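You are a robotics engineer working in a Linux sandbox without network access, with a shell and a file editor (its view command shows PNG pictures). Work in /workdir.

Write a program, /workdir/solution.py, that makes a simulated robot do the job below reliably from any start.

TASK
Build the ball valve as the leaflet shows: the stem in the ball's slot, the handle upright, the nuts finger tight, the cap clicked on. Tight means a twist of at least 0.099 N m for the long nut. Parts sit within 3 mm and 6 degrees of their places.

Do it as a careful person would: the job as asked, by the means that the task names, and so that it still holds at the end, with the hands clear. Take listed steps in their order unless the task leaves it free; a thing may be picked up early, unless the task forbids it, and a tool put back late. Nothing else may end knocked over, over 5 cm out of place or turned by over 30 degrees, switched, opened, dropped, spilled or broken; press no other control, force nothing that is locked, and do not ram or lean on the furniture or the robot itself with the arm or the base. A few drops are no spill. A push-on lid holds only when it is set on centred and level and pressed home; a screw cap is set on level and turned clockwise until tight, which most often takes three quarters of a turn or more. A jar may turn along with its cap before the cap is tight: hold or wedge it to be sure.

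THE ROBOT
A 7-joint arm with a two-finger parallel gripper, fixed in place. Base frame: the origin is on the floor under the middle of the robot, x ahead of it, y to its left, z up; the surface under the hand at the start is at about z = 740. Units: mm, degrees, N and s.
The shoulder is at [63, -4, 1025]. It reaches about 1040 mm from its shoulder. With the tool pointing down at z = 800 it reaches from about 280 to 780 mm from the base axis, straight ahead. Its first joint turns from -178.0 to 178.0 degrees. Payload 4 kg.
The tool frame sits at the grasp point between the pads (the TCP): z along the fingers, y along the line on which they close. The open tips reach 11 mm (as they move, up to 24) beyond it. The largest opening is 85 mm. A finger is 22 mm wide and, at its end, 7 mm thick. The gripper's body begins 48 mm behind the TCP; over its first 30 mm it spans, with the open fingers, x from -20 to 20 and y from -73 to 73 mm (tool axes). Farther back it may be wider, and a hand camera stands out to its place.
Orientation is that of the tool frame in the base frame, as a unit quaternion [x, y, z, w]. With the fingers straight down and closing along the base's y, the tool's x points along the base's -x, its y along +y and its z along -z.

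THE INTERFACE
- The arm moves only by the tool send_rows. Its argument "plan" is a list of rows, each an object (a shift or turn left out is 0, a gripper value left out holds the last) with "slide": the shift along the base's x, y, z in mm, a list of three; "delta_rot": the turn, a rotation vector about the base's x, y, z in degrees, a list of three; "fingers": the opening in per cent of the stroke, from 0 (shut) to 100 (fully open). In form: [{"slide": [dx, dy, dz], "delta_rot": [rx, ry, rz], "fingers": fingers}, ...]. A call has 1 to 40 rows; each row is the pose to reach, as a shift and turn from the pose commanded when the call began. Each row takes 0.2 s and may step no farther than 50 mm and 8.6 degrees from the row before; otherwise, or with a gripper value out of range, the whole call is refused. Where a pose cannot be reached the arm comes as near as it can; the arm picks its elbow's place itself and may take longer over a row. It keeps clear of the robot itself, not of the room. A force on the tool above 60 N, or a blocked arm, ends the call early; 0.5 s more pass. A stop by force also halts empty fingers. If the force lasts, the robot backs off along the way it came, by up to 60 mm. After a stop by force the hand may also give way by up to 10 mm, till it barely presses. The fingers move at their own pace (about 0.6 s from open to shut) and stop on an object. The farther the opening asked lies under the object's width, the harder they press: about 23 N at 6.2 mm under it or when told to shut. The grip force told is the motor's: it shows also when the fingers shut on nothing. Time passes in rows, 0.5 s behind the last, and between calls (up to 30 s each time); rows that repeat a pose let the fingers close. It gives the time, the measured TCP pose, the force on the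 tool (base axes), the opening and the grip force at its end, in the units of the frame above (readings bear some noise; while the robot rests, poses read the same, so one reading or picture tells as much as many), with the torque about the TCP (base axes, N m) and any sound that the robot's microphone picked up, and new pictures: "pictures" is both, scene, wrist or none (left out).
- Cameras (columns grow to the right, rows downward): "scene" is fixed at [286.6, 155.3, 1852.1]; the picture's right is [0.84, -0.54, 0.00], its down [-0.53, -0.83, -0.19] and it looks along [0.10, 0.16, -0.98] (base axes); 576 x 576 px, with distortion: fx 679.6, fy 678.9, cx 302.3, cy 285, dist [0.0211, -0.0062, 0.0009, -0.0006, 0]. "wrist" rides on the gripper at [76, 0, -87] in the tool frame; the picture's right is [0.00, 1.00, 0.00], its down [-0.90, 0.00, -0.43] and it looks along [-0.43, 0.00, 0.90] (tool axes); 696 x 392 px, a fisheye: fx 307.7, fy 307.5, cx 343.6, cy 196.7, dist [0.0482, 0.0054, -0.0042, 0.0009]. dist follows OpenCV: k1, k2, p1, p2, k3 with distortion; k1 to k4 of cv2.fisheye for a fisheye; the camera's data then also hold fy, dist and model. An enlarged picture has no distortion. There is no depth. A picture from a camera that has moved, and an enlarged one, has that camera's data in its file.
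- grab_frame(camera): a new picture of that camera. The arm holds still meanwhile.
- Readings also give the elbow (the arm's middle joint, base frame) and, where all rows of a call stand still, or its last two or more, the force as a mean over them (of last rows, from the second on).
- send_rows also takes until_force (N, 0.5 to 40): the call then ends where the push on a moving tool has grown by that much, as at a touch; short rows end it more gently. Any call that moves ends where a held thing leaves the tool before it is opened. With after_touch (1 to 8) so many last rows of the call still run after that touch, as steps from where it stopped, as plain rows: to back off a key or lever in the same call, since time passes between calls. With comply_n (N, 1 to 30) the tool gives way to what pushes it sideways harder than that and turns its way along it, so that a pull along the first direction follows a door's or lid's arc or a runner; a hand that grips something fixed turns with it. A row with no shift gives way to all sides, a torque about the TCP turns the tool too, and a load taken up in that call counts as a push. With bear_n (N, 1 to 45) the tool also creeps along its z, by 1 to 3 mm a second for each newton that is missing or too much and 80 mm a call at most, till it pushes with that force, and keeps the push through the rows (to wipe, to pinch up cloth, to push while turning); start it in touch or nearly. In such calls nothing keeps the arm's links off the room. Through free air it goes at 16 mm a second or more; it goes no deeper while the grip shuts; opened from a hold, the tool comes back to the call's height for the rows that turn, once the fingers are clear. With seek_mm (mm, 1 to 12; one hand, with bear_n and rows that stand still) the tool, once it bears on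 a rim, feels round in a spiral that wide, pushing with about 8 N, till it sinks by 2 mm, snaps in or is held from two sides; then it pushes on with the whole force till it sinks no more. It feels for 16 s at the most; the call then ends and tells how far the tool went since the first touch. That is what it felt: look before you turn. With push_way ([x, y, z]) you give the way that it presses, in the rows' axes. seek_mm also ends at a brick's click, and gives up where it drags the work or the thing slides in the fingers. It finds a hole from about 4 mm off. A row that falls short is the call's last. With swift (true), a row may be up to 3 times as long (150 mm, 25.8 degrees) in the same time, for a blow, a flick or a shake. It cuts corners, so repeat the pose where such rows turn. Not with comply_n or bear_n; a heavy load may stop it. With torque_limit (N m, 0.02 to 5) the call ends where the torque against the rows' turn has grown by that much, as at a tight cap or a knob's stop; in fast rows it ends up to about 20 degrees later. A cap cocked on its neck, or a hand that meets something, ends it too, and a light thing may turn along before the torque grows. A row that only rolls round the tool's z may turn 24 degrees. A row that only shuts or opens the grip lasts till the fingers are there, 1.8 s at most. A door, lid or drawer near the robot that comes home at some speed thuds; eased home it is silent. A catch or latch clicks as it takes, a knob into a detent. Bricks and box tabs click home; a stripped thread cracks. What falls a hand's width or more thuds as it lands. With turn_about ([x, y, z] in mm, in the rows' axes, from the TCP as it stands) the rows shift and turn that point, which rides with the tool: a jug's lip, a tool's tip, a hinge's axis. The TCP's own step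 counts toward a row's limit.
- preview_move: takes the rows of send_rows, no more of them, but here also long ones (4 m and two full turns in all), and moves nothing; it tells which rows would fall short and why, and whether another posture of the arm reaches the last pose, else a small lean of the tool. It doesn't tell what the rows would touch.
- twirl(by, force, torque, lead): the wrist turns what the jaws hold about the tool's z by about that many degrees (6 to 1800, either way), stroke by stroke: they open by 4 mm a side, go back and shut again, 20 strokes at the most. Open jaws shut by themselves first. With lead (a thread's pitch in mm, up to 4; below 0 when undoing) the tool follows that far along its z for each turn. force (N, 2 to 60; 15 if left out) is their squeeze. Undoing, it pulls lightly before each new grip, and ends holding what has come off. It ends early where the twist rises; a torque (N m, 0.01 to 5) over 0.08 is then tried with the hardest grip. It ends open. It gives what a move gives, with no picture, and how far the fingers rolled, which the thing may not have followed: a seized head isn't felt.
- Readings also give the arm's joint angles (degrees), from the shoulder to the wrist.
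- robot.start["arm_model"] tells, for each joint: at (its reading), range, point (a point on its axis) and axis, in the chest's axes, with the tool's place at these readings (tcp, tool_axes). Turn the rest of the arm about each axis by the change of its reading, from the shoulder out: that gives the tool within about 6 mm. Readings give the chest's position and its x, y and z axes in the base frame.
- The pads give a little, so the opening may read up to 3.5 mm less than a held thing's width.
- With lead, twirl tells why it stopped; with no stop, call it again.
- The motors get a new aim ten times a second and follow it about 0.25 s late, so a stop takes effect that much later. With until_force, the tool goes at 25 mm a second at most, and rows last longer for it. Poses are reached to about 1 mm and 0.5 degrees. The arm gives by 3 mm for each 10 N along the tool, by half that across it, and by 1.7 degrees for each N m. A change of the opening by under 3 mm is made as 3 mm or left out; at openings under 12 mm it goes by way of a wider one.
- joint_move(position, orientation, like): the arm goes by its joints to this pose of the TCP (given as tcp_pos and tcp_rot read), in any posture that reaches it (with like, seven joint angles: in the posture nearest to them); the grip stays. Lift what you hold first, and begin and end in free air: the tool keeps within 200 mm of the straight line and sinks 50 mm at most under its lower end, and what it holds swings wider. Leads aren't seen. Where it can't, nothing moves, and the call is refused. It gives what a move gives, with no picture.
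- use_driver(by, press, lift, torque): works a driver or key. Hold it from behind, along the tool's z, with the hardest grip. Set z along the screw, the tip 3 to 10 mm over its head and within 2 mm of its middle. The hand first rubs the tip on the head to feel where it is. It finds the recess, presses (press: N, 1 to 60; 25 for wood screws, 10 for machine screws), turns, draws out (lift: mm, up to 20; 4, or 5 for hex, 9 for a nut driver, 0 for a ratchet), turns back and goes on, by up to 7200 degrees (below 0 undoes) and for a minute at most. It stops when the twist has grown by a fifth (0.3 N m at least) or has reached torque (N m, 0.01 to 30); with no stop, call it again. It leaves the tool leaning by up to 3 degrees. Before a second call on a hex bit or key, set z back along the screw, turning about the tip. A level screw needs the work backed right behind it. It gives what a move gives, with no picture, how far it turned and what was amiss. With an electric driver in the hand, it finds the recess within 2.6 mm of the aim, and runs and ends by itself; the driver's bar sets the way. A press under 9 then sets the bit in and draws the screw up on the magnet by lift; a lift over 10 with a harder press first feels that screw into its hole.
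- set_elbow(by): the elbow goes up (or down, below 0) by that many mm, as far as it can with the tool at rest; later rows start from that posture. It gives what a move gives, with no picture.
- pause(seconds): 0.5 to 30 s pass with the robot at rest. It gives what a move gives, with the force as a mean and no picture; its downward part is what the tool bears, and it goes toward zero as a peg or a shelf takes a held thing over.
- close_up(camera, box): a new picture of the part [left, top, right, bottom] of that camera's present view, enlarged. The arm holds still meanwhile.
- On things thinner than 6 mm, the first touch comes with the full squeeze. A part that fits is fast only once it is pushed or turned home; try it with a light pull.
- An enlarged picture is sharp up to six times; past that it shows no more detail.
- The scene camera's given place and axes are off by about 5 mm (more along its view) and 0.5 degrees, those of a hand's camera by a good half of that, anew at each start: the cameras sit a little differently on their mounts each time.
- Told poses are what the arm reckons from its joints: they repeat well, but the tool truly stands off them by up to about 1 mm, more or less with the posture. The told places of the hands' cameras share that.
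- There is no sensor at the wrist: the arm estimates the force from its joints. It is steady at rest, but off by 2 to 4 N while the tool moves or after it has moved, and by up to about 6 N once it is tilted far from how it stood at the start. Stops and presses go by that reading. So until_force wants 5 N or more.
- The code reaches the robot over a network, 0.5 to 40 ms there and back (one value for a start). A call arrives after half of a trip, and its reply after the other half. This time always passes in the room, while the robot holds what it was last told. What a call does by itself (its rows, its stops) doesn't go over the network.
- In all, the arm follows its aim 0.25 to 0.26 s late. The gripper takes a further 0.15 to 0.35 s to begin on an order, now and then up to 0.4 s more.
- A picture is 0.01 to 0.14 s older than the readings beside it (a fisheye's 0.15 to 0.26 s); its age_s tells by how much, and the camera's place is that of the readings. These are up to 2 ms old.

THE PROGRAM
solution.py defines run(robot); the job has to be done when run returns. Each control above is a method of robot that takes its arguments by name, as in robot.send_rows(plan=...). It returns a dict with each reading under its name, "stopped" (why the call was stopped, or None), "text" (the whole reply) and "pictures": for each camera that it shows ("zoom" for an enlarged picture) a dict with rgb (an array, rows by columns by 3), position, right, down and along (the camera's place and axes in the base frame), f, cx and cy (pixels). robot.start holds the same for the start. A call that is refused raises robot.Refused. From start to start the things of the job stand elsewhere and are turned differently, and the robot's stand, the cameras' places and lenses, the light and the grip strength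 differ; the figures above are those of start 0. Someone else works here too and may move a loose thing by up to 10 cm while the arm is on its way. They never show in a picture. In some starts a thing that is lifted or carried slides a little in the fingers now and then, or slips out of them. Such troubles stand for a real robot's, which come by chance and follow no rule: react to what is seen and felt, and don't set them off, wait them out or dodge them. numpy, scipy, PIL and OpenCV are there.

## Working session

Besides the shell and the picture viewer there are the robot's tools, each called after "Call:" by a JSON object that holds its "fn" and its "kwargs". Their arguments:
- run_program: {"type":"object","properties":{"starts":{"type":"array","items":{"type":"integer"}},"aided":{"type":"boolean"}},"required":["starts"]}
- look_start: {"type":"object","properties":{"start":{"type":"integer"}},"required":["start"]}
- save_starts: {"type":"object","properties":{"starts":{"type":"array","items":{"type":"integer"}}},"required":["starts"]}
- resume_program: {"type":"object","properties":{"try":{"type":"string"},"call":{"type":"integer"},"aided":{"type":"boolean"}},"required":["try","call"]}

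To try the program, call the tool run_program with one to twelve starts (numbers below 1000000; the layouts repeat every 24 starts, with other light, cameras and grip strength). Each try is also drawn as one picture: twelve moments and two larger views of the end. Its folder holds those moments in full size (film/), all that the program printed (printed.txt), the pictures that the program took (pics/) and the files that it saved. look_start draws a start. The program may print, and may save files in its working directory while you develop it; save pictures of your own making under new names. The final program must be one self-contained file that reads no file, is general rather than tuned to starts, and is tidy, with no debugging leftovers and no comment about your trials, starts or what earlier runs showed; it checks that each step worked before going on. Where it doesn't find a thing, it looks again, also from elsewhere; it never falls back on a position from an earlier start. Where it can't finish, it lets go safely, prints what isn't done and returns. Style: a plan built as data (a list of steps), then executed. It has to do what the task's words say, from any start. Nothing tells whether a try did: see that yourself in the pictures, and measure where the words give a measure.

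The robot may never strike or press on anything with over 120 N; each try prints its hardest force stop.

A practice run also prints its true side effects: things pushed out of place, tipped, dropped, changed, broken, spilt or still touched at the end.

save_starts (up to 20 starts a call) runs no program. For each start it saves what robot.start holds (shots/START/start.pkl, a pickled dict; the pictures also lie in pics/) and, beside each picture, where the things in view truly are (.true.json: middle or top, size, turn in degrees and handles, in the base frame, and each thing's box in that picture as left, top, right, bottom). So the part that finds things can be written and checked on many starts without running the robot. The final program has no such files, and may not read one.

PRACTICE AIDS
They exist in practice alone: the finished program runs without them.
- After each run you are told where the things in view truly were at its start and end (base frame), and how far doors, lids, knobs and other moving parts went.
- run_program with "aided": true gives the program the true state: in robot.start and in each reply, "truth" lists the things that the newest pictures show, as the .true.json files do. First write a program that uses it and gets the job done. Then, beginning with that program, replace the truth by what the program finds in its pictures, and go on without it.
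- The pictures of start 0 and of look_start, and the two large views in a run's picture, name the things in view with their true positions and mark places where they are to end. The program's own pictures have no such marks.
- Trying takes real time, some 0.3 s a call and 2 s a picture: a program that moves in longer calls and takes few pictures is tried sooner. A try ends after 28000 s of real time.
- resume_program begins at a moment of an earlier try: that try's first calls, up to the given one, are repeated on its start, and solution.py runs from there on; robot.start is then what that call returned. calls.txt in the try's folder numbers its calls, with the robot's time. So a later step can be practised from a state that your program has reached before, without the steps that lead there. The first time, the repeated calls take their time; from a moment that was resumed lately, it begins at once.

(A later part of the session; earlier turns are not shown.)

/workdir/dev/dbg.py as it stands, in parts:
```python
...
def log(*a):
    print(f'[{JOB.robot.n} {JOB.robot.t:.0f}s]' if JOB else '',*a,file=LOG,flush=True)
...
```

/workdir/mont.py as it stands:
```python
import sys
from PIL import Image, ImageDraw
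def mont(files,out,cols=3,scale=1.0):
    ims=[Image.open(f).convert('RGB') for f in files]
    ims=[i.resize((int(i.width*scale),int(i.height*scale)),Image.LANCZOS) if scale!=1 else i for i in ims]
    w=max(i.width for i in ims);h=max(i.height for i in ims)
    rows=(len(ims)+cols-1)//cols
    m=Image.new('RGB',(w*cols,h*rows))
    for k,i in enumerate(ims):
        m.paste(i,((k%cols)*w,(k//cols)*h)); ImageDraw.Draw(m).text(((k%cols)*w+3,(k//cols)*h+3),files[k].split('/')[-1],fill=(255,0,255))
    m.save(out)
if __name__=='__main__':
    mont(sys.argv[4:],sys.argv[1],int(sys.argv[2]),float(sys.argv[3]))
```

```bash
cd /workdir; cat runs/026_start*/log.txt | grep "TRY" | sed -E 's/.*TRY ([0-9]) (\(.*\)) .* (OK|fail)/\2 \1 \3/' | sort | uniq -c; grep -hE "TRY.*fail|X |limit" runs/026_start*/log.txt | cut -d']' -f2- | cut -c1-150 | head -40
```

```text
      5 (14,) 3 OK
      8 (14,) 3 fail
      8 (14,) 5 OK
      5 (14,) 5 fail
      9 (15,) 3 OK
      4 (15,) 3 fail
     10 (15,) 5 OK
      3 (15,) 5 fail
      9 (16.3, 13.1) 3 OK
      5 (16.3, 13.1) 3 fail
      8 (16.3, 13.1) 5 OK
      6 (16.3, 13.1) 5 fail
     10 (17, 13.7) 3 OK
      4 (17, 13.7) 3 fail
     13 (17, 13.7) 5 OK
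      1 (17, 13.7) 5 fail
      7 (17.5, 14.2) 3 OK
      7 (17.5, 14.2) 3 fail
      8 (17.5, 14.2) 5 OK
      6 (17.5, 14.2) 5 fail
 TRY 3 (17.5, 14.2) z-0.8 op23.2 g0.3 | z-0.6 op17.6 g11.4 | z2.0 op13.9 g0.6 | LIFT z25.0 op13.9 g0.1 | op13.9 fail
 TRY 3 (16.3, 13.1) z-0.8 op22.8 g0.1 | z-0.7 op23.2 g0.1 | z-0.2 op16.3 g18.5 | LIFT z11.5 op10.0 g0.1 | op13.2 fail
 TRY 5 (16.3, 13.1) z-0.7 op22.8 g0.1 | z-0.5 op16.8 g10.4 | z-0.4 op16.3 g18.1 | LIFT z10.8 op12.8 g0.1 | op12.8 fail
 TRY 5 (15,) z-0.9 op22.8 g0.6 | z-0.6 op16.3 g19.1 | LIFT z13.2 op14.8 g0.1 | op14.8 fail
 TRY 3 (14,) z-0.9 op23.2 g0.6 | z-0.0 op16.3 g19.0 | LIFT z10.9 op9.6 g0.0 | op14.4 fail
 TRY 5 (14,) z-0.8 op23.6 g1.4 | z-0.0 op16.3 g18.0 | LIFT z13.2 op10.0 g0.0 | op13.9 fail
 TRY 3 (17.5, 14.2) z-0.7 op22.8 g0.0 | z-0.5 op17.6 g0.2 | z-0.5 op16.3 g19.3 | LIFT z11.6 op13.9 g0.1 | op13.9 fail
 TRY 3 (17, 13.7) z-0.8 op22.8 g0.4 | z-0.1 op16.3 g9.8 | z-0.0 op16.3 g18.4 | LIFT z12.5 op10.0 g0.1 | op13.7 fail
 TRY 3 (16.3, 13.1) z-1.0 op23.6 g0.5 | z-0.5 op16.3 g8.1 | z-0.3 op16.3 g17.3 | LIFT z12.5 op9.2 g0.1 | op13.2 fail
 TRY 5 (16.3, 13.1) z-0.8 op22.8 g0.4 | z-0.8 op16.3 g0.2 | z-0.7 op16.3 g17.6 | LIFT z24.4 op16.3 g17.8 | op10.3 fail
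 X tilt
 TRY 5 (17.5, 14.2) z-0.2 op23.1 g0.0 | z-0.1 op17.7 g5.8 | z-0.1 op17.7 g15.0 | LIFT z11.2 op11.1 g0.1 | op14.1 fail
 TRY 3 (17.5, 14.2) z-1.0 op23.2 g0.2 | z-0.7 op17.6 g1.2 | z-0.7 op17.6 g18.2 | LIFT z9.4 op10.8 g0.0 | op14.4 fail
 TRY 5 (17.5, 14.2) z-1.0 op22.8 g0.1 | z-0.9 op17.6 g2.2 | z-0.9 op17.6 g16.8 | LIFT z18.1 op10.8 g0.0 | op13.6 fail
 TRY 3 (17, 13.7) z-1.1 op23.6 g0.1 | z-0.8 op17.6 g5.8 | z-0.5 op17.6 g16.8 | LIFT z10.3 op12.8 g0.3 | op13.2 fail
 TRY 5 (16.3, 13.1) z-1.2 op23.6 g0.4 | z-0.7 op16.4 g8.4 | z-0.7 op16.4 g18.9 | LIFT z15.6 op10.0 g0.1 | op12.8 fail
 TRY 3 (15,) z-1.3 op23.2 g0.1 | z-0.4 op16.4 g17.9 | LIFT z11.2 op15.2 g0.1 | op15.2 fail
 TRY 3 (14,) z-1.0 op22.4 g0.1 | z-0.7 op16.4 g18.7 | LIFT z12.1 op10.0 g0.1 | op14.0 fail
 TRY 3 (17.5, 14.2) z-1.1 op23.2 g0.0 | z-0.8 op16.8 g0.0 | z-0.8 op16.4 g19.2 | LIFT z13.3 op13.6 g0.1 | op14.0 fail
 TRY 3 (16.3, 13.1) z-1.1 op22.8 g0.2 | z-1.3 op26.4 g0.9 | z-0.5 op16.4 g20.3 | LIFT z11.7 op12.4 g0.1 | op13.6 fail
 TRY 5 (16.3, 13.1) z-0.9 op23.6 g0.1 | z-1.0 op20.8 g4.3 | z-0.8 op16.8 g18.2 | LIFT z16.1 op10.4 g0.0 | op13.2 fail
 TRY 5 (15,) z-0.9 op22.8 g0.0 | z-0.7 op16.8 g19.1 | LIFT z14.5 op12.4 g0.1 | op15.2 fail
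 TRY 3 (14,) z-0.9 op22.8 g0.4 | z-0.8 op16.4 g18.6 | LIFT z14.6 op10.8 g0.1 | op14.0 fail
 TRY 3 (16.3, 13.1) z-1.1 op22.8 g0.1 | z-0.7 op16.4 g5.2 | z-0.8 op16.4 g18.6 | LIFT z19.6 op16.4 g18.9 | op13.6 fail
 TRY 5 (16.3, 13.1) z-1.1 op23.6 g1.4 | z-0.7 op17.6 g33.0 | z-0.6 op17.6 g18.1 | LIFT z9.8 op11.2 g0.0 | op14.0 fail
 TRY 3 (15,) z-1.1 op23.2 g0.1 | z-0.6 op16.4 g18.2 | LIFT z13.0 op10.0 g0.0 | op14.8 fail
 TRY 5 (15,) z-1.0 op23.2 g0.1 | z-0.3 op16.4 g18.1 | LIFT z10.9 op13.2 g0.1 | op14.8 fail
 TRY 3 (14,) z-1.1 op23.2 g0.1 | z-0.5 op16.4 g18.9 | LIFT z14.0 op10.0 g0.1 | op14.0 fail
 TRY 5 (17.5, 14.2) z-1.0 op22.8 g0.2 | z-1.1 op24.4 g4.9 | z-0.7 op16.4 g18.0 | LIFT z14.4 op10.4 g0.0 | op14.4 fail
 TRY 3 (14,) z-0.8 op22.8 g0.1 | z-0.4 op16.4 g18.9 | LIFT z12.1 op12.4 g0.0 | op13.6 fail
 TRY 5 (14,) z-1.0 op23.2 g0.3 | z-0.6 op16.4 g18.0 | LIFT z15.0 op14.0 g0.1 | op14.0 fail
 TRY 3 (17.5, 14.2) z-0.6 op23.6 g0.1 | z0.0 op17.6 g9.5 | z0.0 op17.6 g18.0 | LIFT z10.0 op10.8 g0.0 | op14.8 fail
 TRY 5 (17.5, 14.2) z-0.7 op23.2 g0.2 | z-0.4 op16.8 g8.9 | z-0.2 op16.8 g18.1 | LIFT z15.2 op10.4 g0.1 | op14.0 fail
 TRY 5 (17, 13.7) z-0.7 op22.4 g0.2 | z-0.1 op16.4 g9.9 | z0.0 op16.4 g17.9 | LIFT z13.2 op13.2 g0.1 | op14.0 fail
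 TRY 3 (16.3, 13.1) z-0.7 op22.8 g0.2 | z-0.2 op16.4 g9.5 | z-0.1 op16.4 g17.6 | LIFT z10.1 op12.8 g0.1 | op12.8 fail
 TRY 3 (14,) z-0.6 op23.2 g0.2 | z-0.2 op16.4 g17.9 | LIFT z12.2 op10.0 g0.0 | op14.0 fail
 TRY 3 (17.5, 14.2) z-0.7 op22.8 g0.0 | z-0.2 op16.4 g10.0 | z0.0 op16.4 g17.2 | LIFT z11.3 op14.4 g0.1 | op14.4 fail
 TRY 5 (17.5, 14.2) z-0.9 op23.2 g0.8 | z-0.7 op16.8 g0.0 | z-0.6 op16.4 g16.5 | LIFT z19.3 op16.4 g16.6 | op14.0 fail
 TRY 3 (17, 13.7) z-0.5 op23.2 g0.1 | z0.2 op16.4 g8.0 | z2.2 op13.2 g0.0 | LIFT z25.3 op13.2 g0.0 | op13.2 fail
 TRY 3 (15,) z-0.8 op23.2 g0.5 | z-0.2 op16.4 g18.6 | LIFT z11.6 op21.6 g0.1 | op14.8 fail
```

```bash
cd /workdir; cat > lg.sh <<'E'
#!/bin/bash
# lg.sh run start from-regex nlines
awk "/$3/{f=1} f" /workdir/runs/$1_start$2/log.txt | sed -E 's/stops so far: [0-9]+, the hardest at [0-9]+ N( \/ )?//; s/ +/ /g; s/; the commanded pose is now the measured one//; s/[0-9]+cpu//' | grep -vE '! [a-z_]+ J $' | cut -c1-${5:-210} | head -${4:-25}
E
chmod +x lg.sh; ./lg.sh 024 3 "== 5" 14; echo; ./lg.sh 024 1 "== 5" 13; echo; ./lg.sh 024 13 "== 10" 10 330; echo; ./lg.sh 024 2 "== 2" 40 | grep -E "SETB|inspect|push|guarded|==" | head -14; grep -h "inspect False" runs/024_start*/log.txt | cut -c1-200
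```

```text
[199 319s] == 5 stem
[202 324s] spot stem [0.79]  s029
[205 327s] measure stem 0.66 [ 156.8 -104.9 12. 90.1 0.2 0.2] fits [0.72, 0.72, 0.51, 0.71, 0.52, 0.63, 0.53, 0.7, 0.68] true-est [-0.81 -0.84 -0.49] tilt 90 yaw -0  s030
[205 327s] plan_fit w12 o22 pick yaw 0 tilt 0 roll -178 -> [ -0. -45.2 62.8] yaw 0 tilt -0 roll 166 
[211 338s] guarded end off [-0.3 -0.4 -0.3] F [-0.28 -0.42 0.7 ]
[213 340s] pick 0.78 moved [ 0. -0.4 -0. -0. 0. -0. ] op 11.9 carry [-0.07 0. -0.03] s031
[216 344s] line_up firm 0.69 [ 0.6 -1. 0. -0. 0. -0. ] slid 0.6 [ -2.9 -1.1 -3.3 0.1 -26.7 -0.4] onto 0.0 [0. 0. 0. 0.] op 11.9 s032
[218 347s] guarded STOP off [ -0.5 -22.1 -0.2] F [-1.56 -0.99 -0.9 ] part [ -0.5 -67.3 62.6]
[221 349s] line_up firm 0.64 [ 0.7 -0.2 0. 0. -0. -0. ] slid 0.6 [ -2.6 -0.2 -2.2 0.2 -19. -0.1] onto 0.0 [0. 0. 0. 0.] op 11.6 s033
[223 355s] guarded end off [-0.2 -1.7 0.6] F [-1.63 -4.31 3.5 ] part [ -0.2 -46.9 63.4]
[226 358s] line_up firm 0.62 [-0.1 -0.1 0. 0. -0. -0. ] slid 0.61 [ -3.3 -0.2 -2.7 0.2 -21.2 -0.1] onto 0.0 [0. 0. 0. 0.] op 11.6 s034
[228 363s] guarded STOP off [-0.7 -7. -0. ] F [-2.69 0.71 0.1 ] part [ 0.2 -52.2 62.8]
[231 366s] line_up firm 0.62 [ 0.1 -0.1 0. 0. -0. -0. ] slid 0.61 [ -3.1 -0.2 -2.9 0.2 -23.3 -0.2] onto 0.0 [0. 0. 0. 0.] op 11.6 s035
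[233 371s] guarded STOP off [ 1.1 -10. 0.1] F [-0.92 -0.07 -0.4 ] part [ 0.2 -55.3 62.8]

[168 259s] == 5 stem
[171 263s] spot stem [0.77, 0.41]  s027
[174 266s] measure stem 0.59 [ 174. -106.7 12. 90. 3.1 3.1] fits [0.63, 0.64, 0.4, 0.54, 0.53, 0.59, 0.54, 0.61, 0.61] true-est [-1.47 1.06 -1.34] tilt 90 yaw 4  s028
[174 266s] plan_fit w12 o22 pick yaw 4 tilt 0 roll -152 -> [ 0. -45.2 62.8] yaw 0 tilt -0 roll -179 
[179 276s] guarded end off [-0.1 0.2 -0.2] F [ 0.99 0.29 -3. ]
[182 281s] pick SETBACK the fingers closed to 0 mm, and not on the stem [0.76] s029
[182 281s] SETBACK the fingers closed to 0 mm, and not on the stem
[182 281s] == retry 5 stem
[186 285s] spot stem [0.61]  s030
[189 288s] measure stem 0.68 [ 188.3 -104. 10.5 75.2 -61.2 64.7] fits [0.66, 0.66, 0.66, 0.55, 0.7, 0.71, 0.54, 0.65] true-est [-1. 0.52 0.15] tilt 90 yaw -177  s031
[189 288s] plan_fit None 
[189 288s] plan_aside w56.2 o66.2 pick yaw 93 tilt 0 roll -62 -> [ 50. -125. 6.] yaw 45 tilt 0 roll -127 
[194 297s] guarded end off [-0.4 0. -0.6] F [ 0.5 -1.06 -2. ]

[405 600s] == 10 washer 2
[407 604s] ! set_elbow out of reach, approached as far as the arm can: row 1 J [-42, 34, -30, 121, -119, -8, 141]
[409 605s] spot washer [0.82]  s068
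[411 608s] ! set_elbow out of reach, approached as far as the arm can: row 1 J [-28, 54, -34, 70, -152, -74, 174]
[413 610s] measure washer 0.71 [174.1 44.7 7. 0.1 -0. 89.9] fits [0.78, 0.5, 0.49, 0.74, 0.76, 0.49, 0.73, 0.72] true-est [-0.17 0.43 -0.63] tilt 0 yaw -6  s069
[413 610s] plan_fit w17.4 o27.4 pick yaw -120 tilt 0 roll 74 -> [29. 29. 97.7] yaw 170 tilt 0 roll -13 
[414 614s] ! send_rows out of reach, approached as far as the arm can: row 6 (row 6: joint 7 at its end (1 is at the shoulder); short by 1.0 mm and 7.0 degrees) J [-44, 89, -107, 81, -91, -110, 176]
[415 615s] ! set_elbow out of reach, approached as far as the arm can: row 1 J [-44, 89, -107, 80, -92, -110, 176]
[416 616s] ! send_rows out of reach, approached as far as the arm can: row 1 (row 1: joint 6, 7 at its end (1 is at the shoulder); short by 2.0 mm and 6.0 degrees) J [-43, 92, -112, 81, -87, -115, 175]
[417 616s] ! set_elbow out of reach, approached as far as the arm can: row 1 J [-44, 90, -109, 81, -90, -112, 175]

[80 141s] == 2 lower seat, cup up
[91 156s] pick SETBACK the seat has been moved [0.01] s008
[91 156s] SETBACK the seat has been moved
[91 156s] == retry 2 lower seat, cup up
[112 189s] guarded end off [-0.6 -0.5 -1. ] F [ 0.99 -2.13 2.9 ]
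[119 199s] guarded end off [-0.3 -0.3 -1.1] F [ 1.27 -0.15 1.3 ] part [-0.6 -0.3 54.2]
[123 203s] guarded end off [-0.2 0.2 1.9] F [ 1.7 -1. 6.1] part [-0.6 0.3 45.2]
[128 208s] inspect False [0.72, 0.72, 0.21] coat [0.99 0.07] [ 0. 0. 0. -0. -0. -0.] true-est [-0.28 1.75 0.22] tilt 0 yaw -26 s016
[128 208s] == 3 ball, slot to the front
[145 234s] guarded end off [ 1.2 -0.2 -0.3] F [-0.07 -1.06 1.5 ]
[152 245s] guarded end off [ 1.3 0.7 -0.3] F [-0.64 -0.92 -0.1 ] part [ 1.1 0.5 76.5]
[156 249s] guarded end off [0.9 0.4 2.2] F [-0.07 -3.47 5.8 ] part [ 0.5 0.4 62.5]
[161 254s] inspect True [0.6, 0.59, 0.59, 0.63] coat [1. 0.72] [ 0.3 0.1 -0.5 -1.4 1.2 0.1] true-est [ 0.45 1.02 -0.29] tilt 0 yaw -1 s025
[161 254s] == 4 centre body
[341 509s]  inspect False [0.71, 0.71, 0.71] coat [0.78 0.11] [ 0.  0.  0. -0.  0. -0.] true-est [ 1.34 -1.23  0.41] tilt 0 yaw 54 s058
[128 208s]  inspect False [0.72, 0.72, 0.21] coat [0.99 0.07] [ 0.  0.  0. -0. -0. -0.] true-est [-0.28  1.75  0.22] tilt 0 yaw -26 s016
[81 154s]  inspect False [0.33, 0.52, 0.67] coat [0.97 0.96] [-0.  -0.   5.8  7.6 -0.9  0. ] true-est [-0.8  -2.25  3.46] tilt 6 yaw -70 s005
[377 573s]  inspect False [0.59, 0.59, 0.57] coat [0.78 0.09] [0. 0. 0. 0. 0. 0.] true-est [-0.39  0.07  0.13] tilt 0 yaw 11 s067
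```

```bash
cd /workdir; python3 mont.py /tmp/a.png 3 0.5 runs/024_start3/s03[1-2].jpg runs/024_start3/s034.jpg runs/024_start4/s058.jpg runs/024_start2/s016.jpg runs/024_start1/s029.jpg; grep -h "line_up" runs/024_start*/log.txt | awk '{ $1="";$2="";print}' | sed 's/ \+/ /g' | awk '{f=$3; for(i=1;i<=NF;i++) if($i=="slid") s=$(i+1); if (s>f+0.08) print}' | cut -c1-170 | head -30
```

```text
 line_up firm 0.7 [-0. 0.7 -0. -0. -0. 0. ] slid 0.84 [ 0.1 0.7 -0.3 -1.2 0.5 -0. ] onto 0.68 [ 0.2 -0.1 0. 0. ] op 6.8 s042
 line_up firm 0.52 [-0.3 -1.1 0. 0. 0. -0. ] slid 0.64 [-0.3 -1.5 -0.1 -0. 0.3 -0.1] onto 0.51 [ 0. -0.3 0. 0. ] op 36.9 s048
 line_up firm 0.64 [-0.5 -0.5 -0. 0. -0. -0. ] slid 0.77 [ 0.9 -0.9 -2. -0. -2.2 0. ] onto 0.66 [-0. -0.3 -0. 0. ] op 16.4 s057
 line_up firm 0.66 [-0.2 0.9 -0. -0. -0. -0. ] slid 0.8 [-0.3 0.9 -0.4 -0.8 -0.8 0. ] onto 0.69 [-0.4 0.2 -0. 0. ] op 6.5 s003
 line_up firm 0.62 [-0.3 0.7 -0. 0. -0. -0. ] slid 0.71 [ 1.2 0.9 -2.2 -0.1 0.1 -0. ] onto 0.69 [-0.1 0.3 -0. 0. ] op 16.3 s074
 line_up firm 0.56 [-0.2 0.2 -0. 0. 0. 0. ] slid 0.66 [ 0. 0.1 -0.8 0.1 -0.1 0.3] onto 0.52 [-0.2 0. -0. 0. ] op 58.8 s026
 line_up firm 0.67 [-0. 0.2 0. -0. -0. -0. ] slid 0.76 [ 1.6 0.2 -1.6 -0.1 -3.3 -0. ] onto 0.65 [-0.2 0.7 0. -0. ] op 16.4 s065
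 line_up firm 0.64 [ 0.4 -0.2 -0. -0. -0. -0. ] slid 0.76 [ 1.8 -0.3 -1.6 -0.1 -2.7 -0. ] onto 0.66 [-0.1 0.6 0. -0. ] op 16.4 s066
 line_up firm 0.72 [-0.3 1.2 -0. -0. -0. 0. ] slid 0.84 [-0.1 1.2 -0.5 -0.3 -0.5 0. ] onto 0.66 [-0. 0.3 0. 0. ] op 6.5 s003
 line_up firm 0.55 [-0.7 -0.5 0. -0. -0. 0. ] slid 0.65 [-1.1 -0.7 0.8 -0.2 -0. 0.1] onto 0.5 [ 0. -0.1 -0. -0. ] op 58.8 s035
 line_up firm 0.59 [-0.7 0.3 -0. 0. 0. -0. ] slid 0.68 [ 0.1 0.5 -1.2 0.1 0.6 -0.5] onto 0.64 [ 0.1 0.2 -0. -0. ] op 41.1 s028
 line_up firm 0.53 [-0.3 -0. -0. -0. 0. 0. ] slid 0.64 [-0. -0.1 -0.8 0.1 -0.3 0.2] onto 0.51 [ 0.2 -0.4 -0. -0. ] op 58.8 s036
 line_up firm 0.64 [ 0.9 -0.7 0. 0. -0. 0. ] slid 0.75 [ 2.5 -1. -1.6 -0.1 -3.1 -0. ] onto 0.65 [-0.1 -0.1 -0. 0. ] op 16.5 s066
 line_up firm 0.71 [-1. 0.4 0. -0. -0. 0. ] slid 0.82 [-1.7 0.1 1.1 -0. -1.1 -0. ] onto 0.67 [-0.2 0.1 0. -0. ] op 6.8 s003
 line_up firm 0.6 [ 1.3 -0.6 -0. -0. 0. -0. ] slid 0.71 [ 1.4 -0.6 0.2 -0. 2.3 -0. ] onto 0.65 [-0. -0.1 -0. 0. ] op 41.1 s019
 line_up firm 0.45 [ 0.4 0. 0. 0. -0. 0. ] slid 0.58 [ -3.9 -0. -0.4 0.3 -18.7 -0.3] onto 0.0 [0. 0. 0. 0.] op 11.6 s039
 line_up firm 0.59 [ 0.2 -0.4 0. 0. -0. -0. ] slid 0.69 [ 1.5 -0.3 -4.2 0.4 -12.7 -0.2] onto 0.0 [0. 0. 0. 0.] op 11.6 s040
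 line_up firm 0.58 [ 0.1 -0. 0. 0. -0. -0. ] slid 0.69 [ 1.2 0. -3.9 0.3 -12.4 -0. ] onto 0.0 [0. 0. 0. 0.] op 11.6 s041
 line_up firm 0.58 [-0.4 0.2 -0. -0. 0. -0. ] slid 0.67 [ 0.6 0.1 -1.8 -0.1 -0.2 0.3] onto 0.58 [-0.3 0.1 -0. -0. ] op 41.2 s020
 line_up firm 0.66 [-0.5 -0.3 -0. 0. -0. 0. ] slid 0.81 [-0.5 -0.3 -0.7 0.7 -1.4 0. ] onto 0.6 [-0.2 -0. 0. 0. ] op 6.4 s043
 line_up firm 0.46 [-0.2 0.8 -0. 0. -0. -0. ] slid 0.7 [ 1.5 1.8 -2.1 -0.2 -1.8 -0. ] onto 0.64 [-0.1 0.1 -0. 0. ] op 16.4 s066
```

View /tmp/a.png

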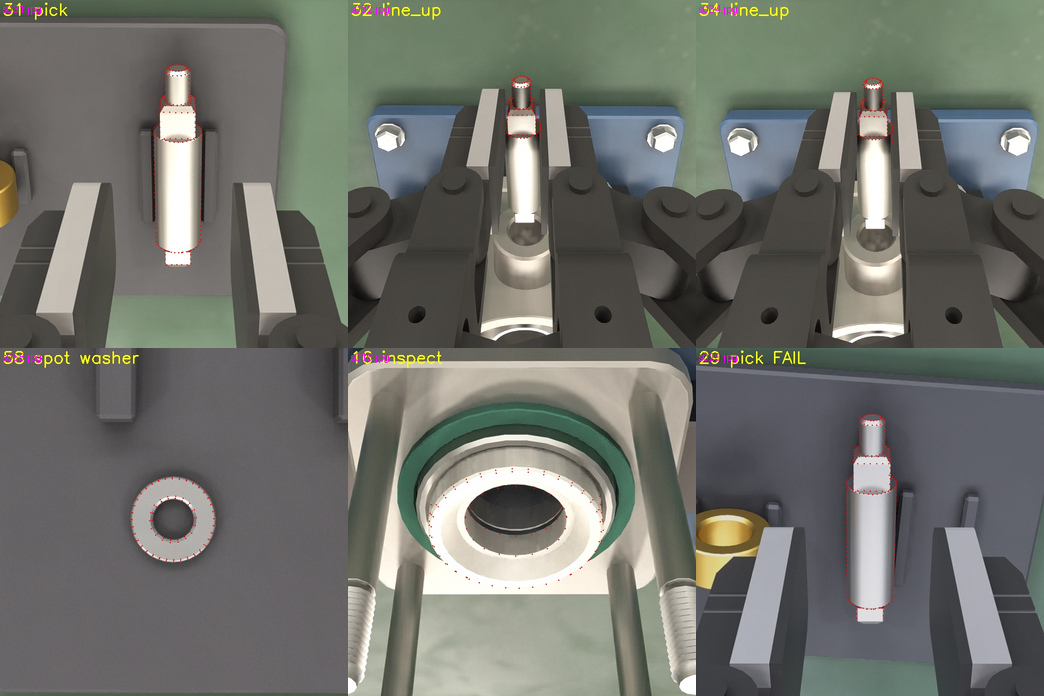

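```bash
cd /workdir; f=$(grep -l "slid 0.58 \[ -3.9" runs/024_start*/log.txt); echo $f; s=$(echo $f | sed 's/.*start\([0-9]*\).*/\1/'); ./lg.sh 024 $s "== 5" 16 180; python3 mont.py /tmp/a.png 3 0.5 runs/024_start$s/s039.jpg runs/024_start$s/s04[01].jpg
```

```text
runs/024_start3/log.txt
[199 319s] == 5 stem
[202 324s] spot stem [0.79]  s029
[205 327s] measure stem 0.66 [ 156.8 -104.9 12. 90.1 0.2 0.2] fits [0.72, 0.72, 0.51, 0.71, 0.52, 0.63, 0.53, 0.7, 0.68] true-est [-0.81 -0.84 -0.49] tilt 90 yaw -0  s030
[205 327s] plan_fit w12 o22 pick yaw 0 tilt 0 roll -178 -> [ -0. -45.2 62.8] yaw 0 tilt -0 roll 166 
[211 338s] guarded end off [-0.3 -0.4 -0.3] F [-0.28 -0.42 0.7 ]
[213 340s] pick 0.78 moved [ 0. -0.4 -0. -0. 0. -0. ] op 11.9 carry [-0.07 0. -0.03] s031
[216 344s] line_up firm 0.69 [ 0.6 -1. 0. -0. 0. -0. ] slid 0.6 [ -2.9 -1.1 -3.3 0.1 -26.7 -0.4] onto 0.0 [0. 0. 0. 0.] op 11.9 s032
[218 347s] guarded STOP off [ -0.5 -22.1 -0.2] F [-1.56 -0.99 -0.9 ] part [ -0.5 -67.3 62.6]
[221 349s] line_up firm 0.64 [ 0.7 -0.2 0. 0. -0. -0. ] slid 0.6 [ -2.6 -0.2 -2.2 0.2 -19. -0.1] onto 0.0 [0. 0. 0. 0.] op 11.6 s033
[223 355s] guarded end off [-0.2 -1.7 0.6] F [-1.63 -4.31 3.5 ] part [ -0.2 -46.9 63.4]
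[226 358s] line_up firm 0.62 [-0.1 -0.1 0. 0. -0. -0. ] slid 0.61 [ -3.3 -0.2 -2.7 0.2 -21.2 -0.1] onto 0.0 [0. 0. 0. 0.] op 11.6 s034
[228 363s] guarded STOP off [-0.7 -7. -0. ] F [-2.69 0.71 0.1 ] part [ 0.2 -52.2 62.8]
[231 366s] line_up firm 0.62 [ 0.1 -0.1 0. 0. -0. -0. ] slid 0.61 [ -3.1 -0.2 -2.9 0.2 -23.3 -0.2] onto 0.0 [0. 0. 0. 0.] op 11.6 s035
[233 371s] guarded STOP off [ 1.1 -10. 0.1] F [-0.92 -0.07 -0.4 ] part [ 0.2 -55.3 62.8]
[236 374s] line_up firm 0.58 [ 0.2 -0.2 0. 0. -0. -0. ] slid 0.58 [ -3.2 -0.3 -2.4 0.2 -21.7 -0.3] onto 0.0 [0. 0. 0. 0.] op 11.6 s036
[238 377s] guarded STOP off [ -0.1 -23.4 -0.4] F [ 0.07 -2.05 -1.2 ] part [ 0. -68.4 61.6]
```

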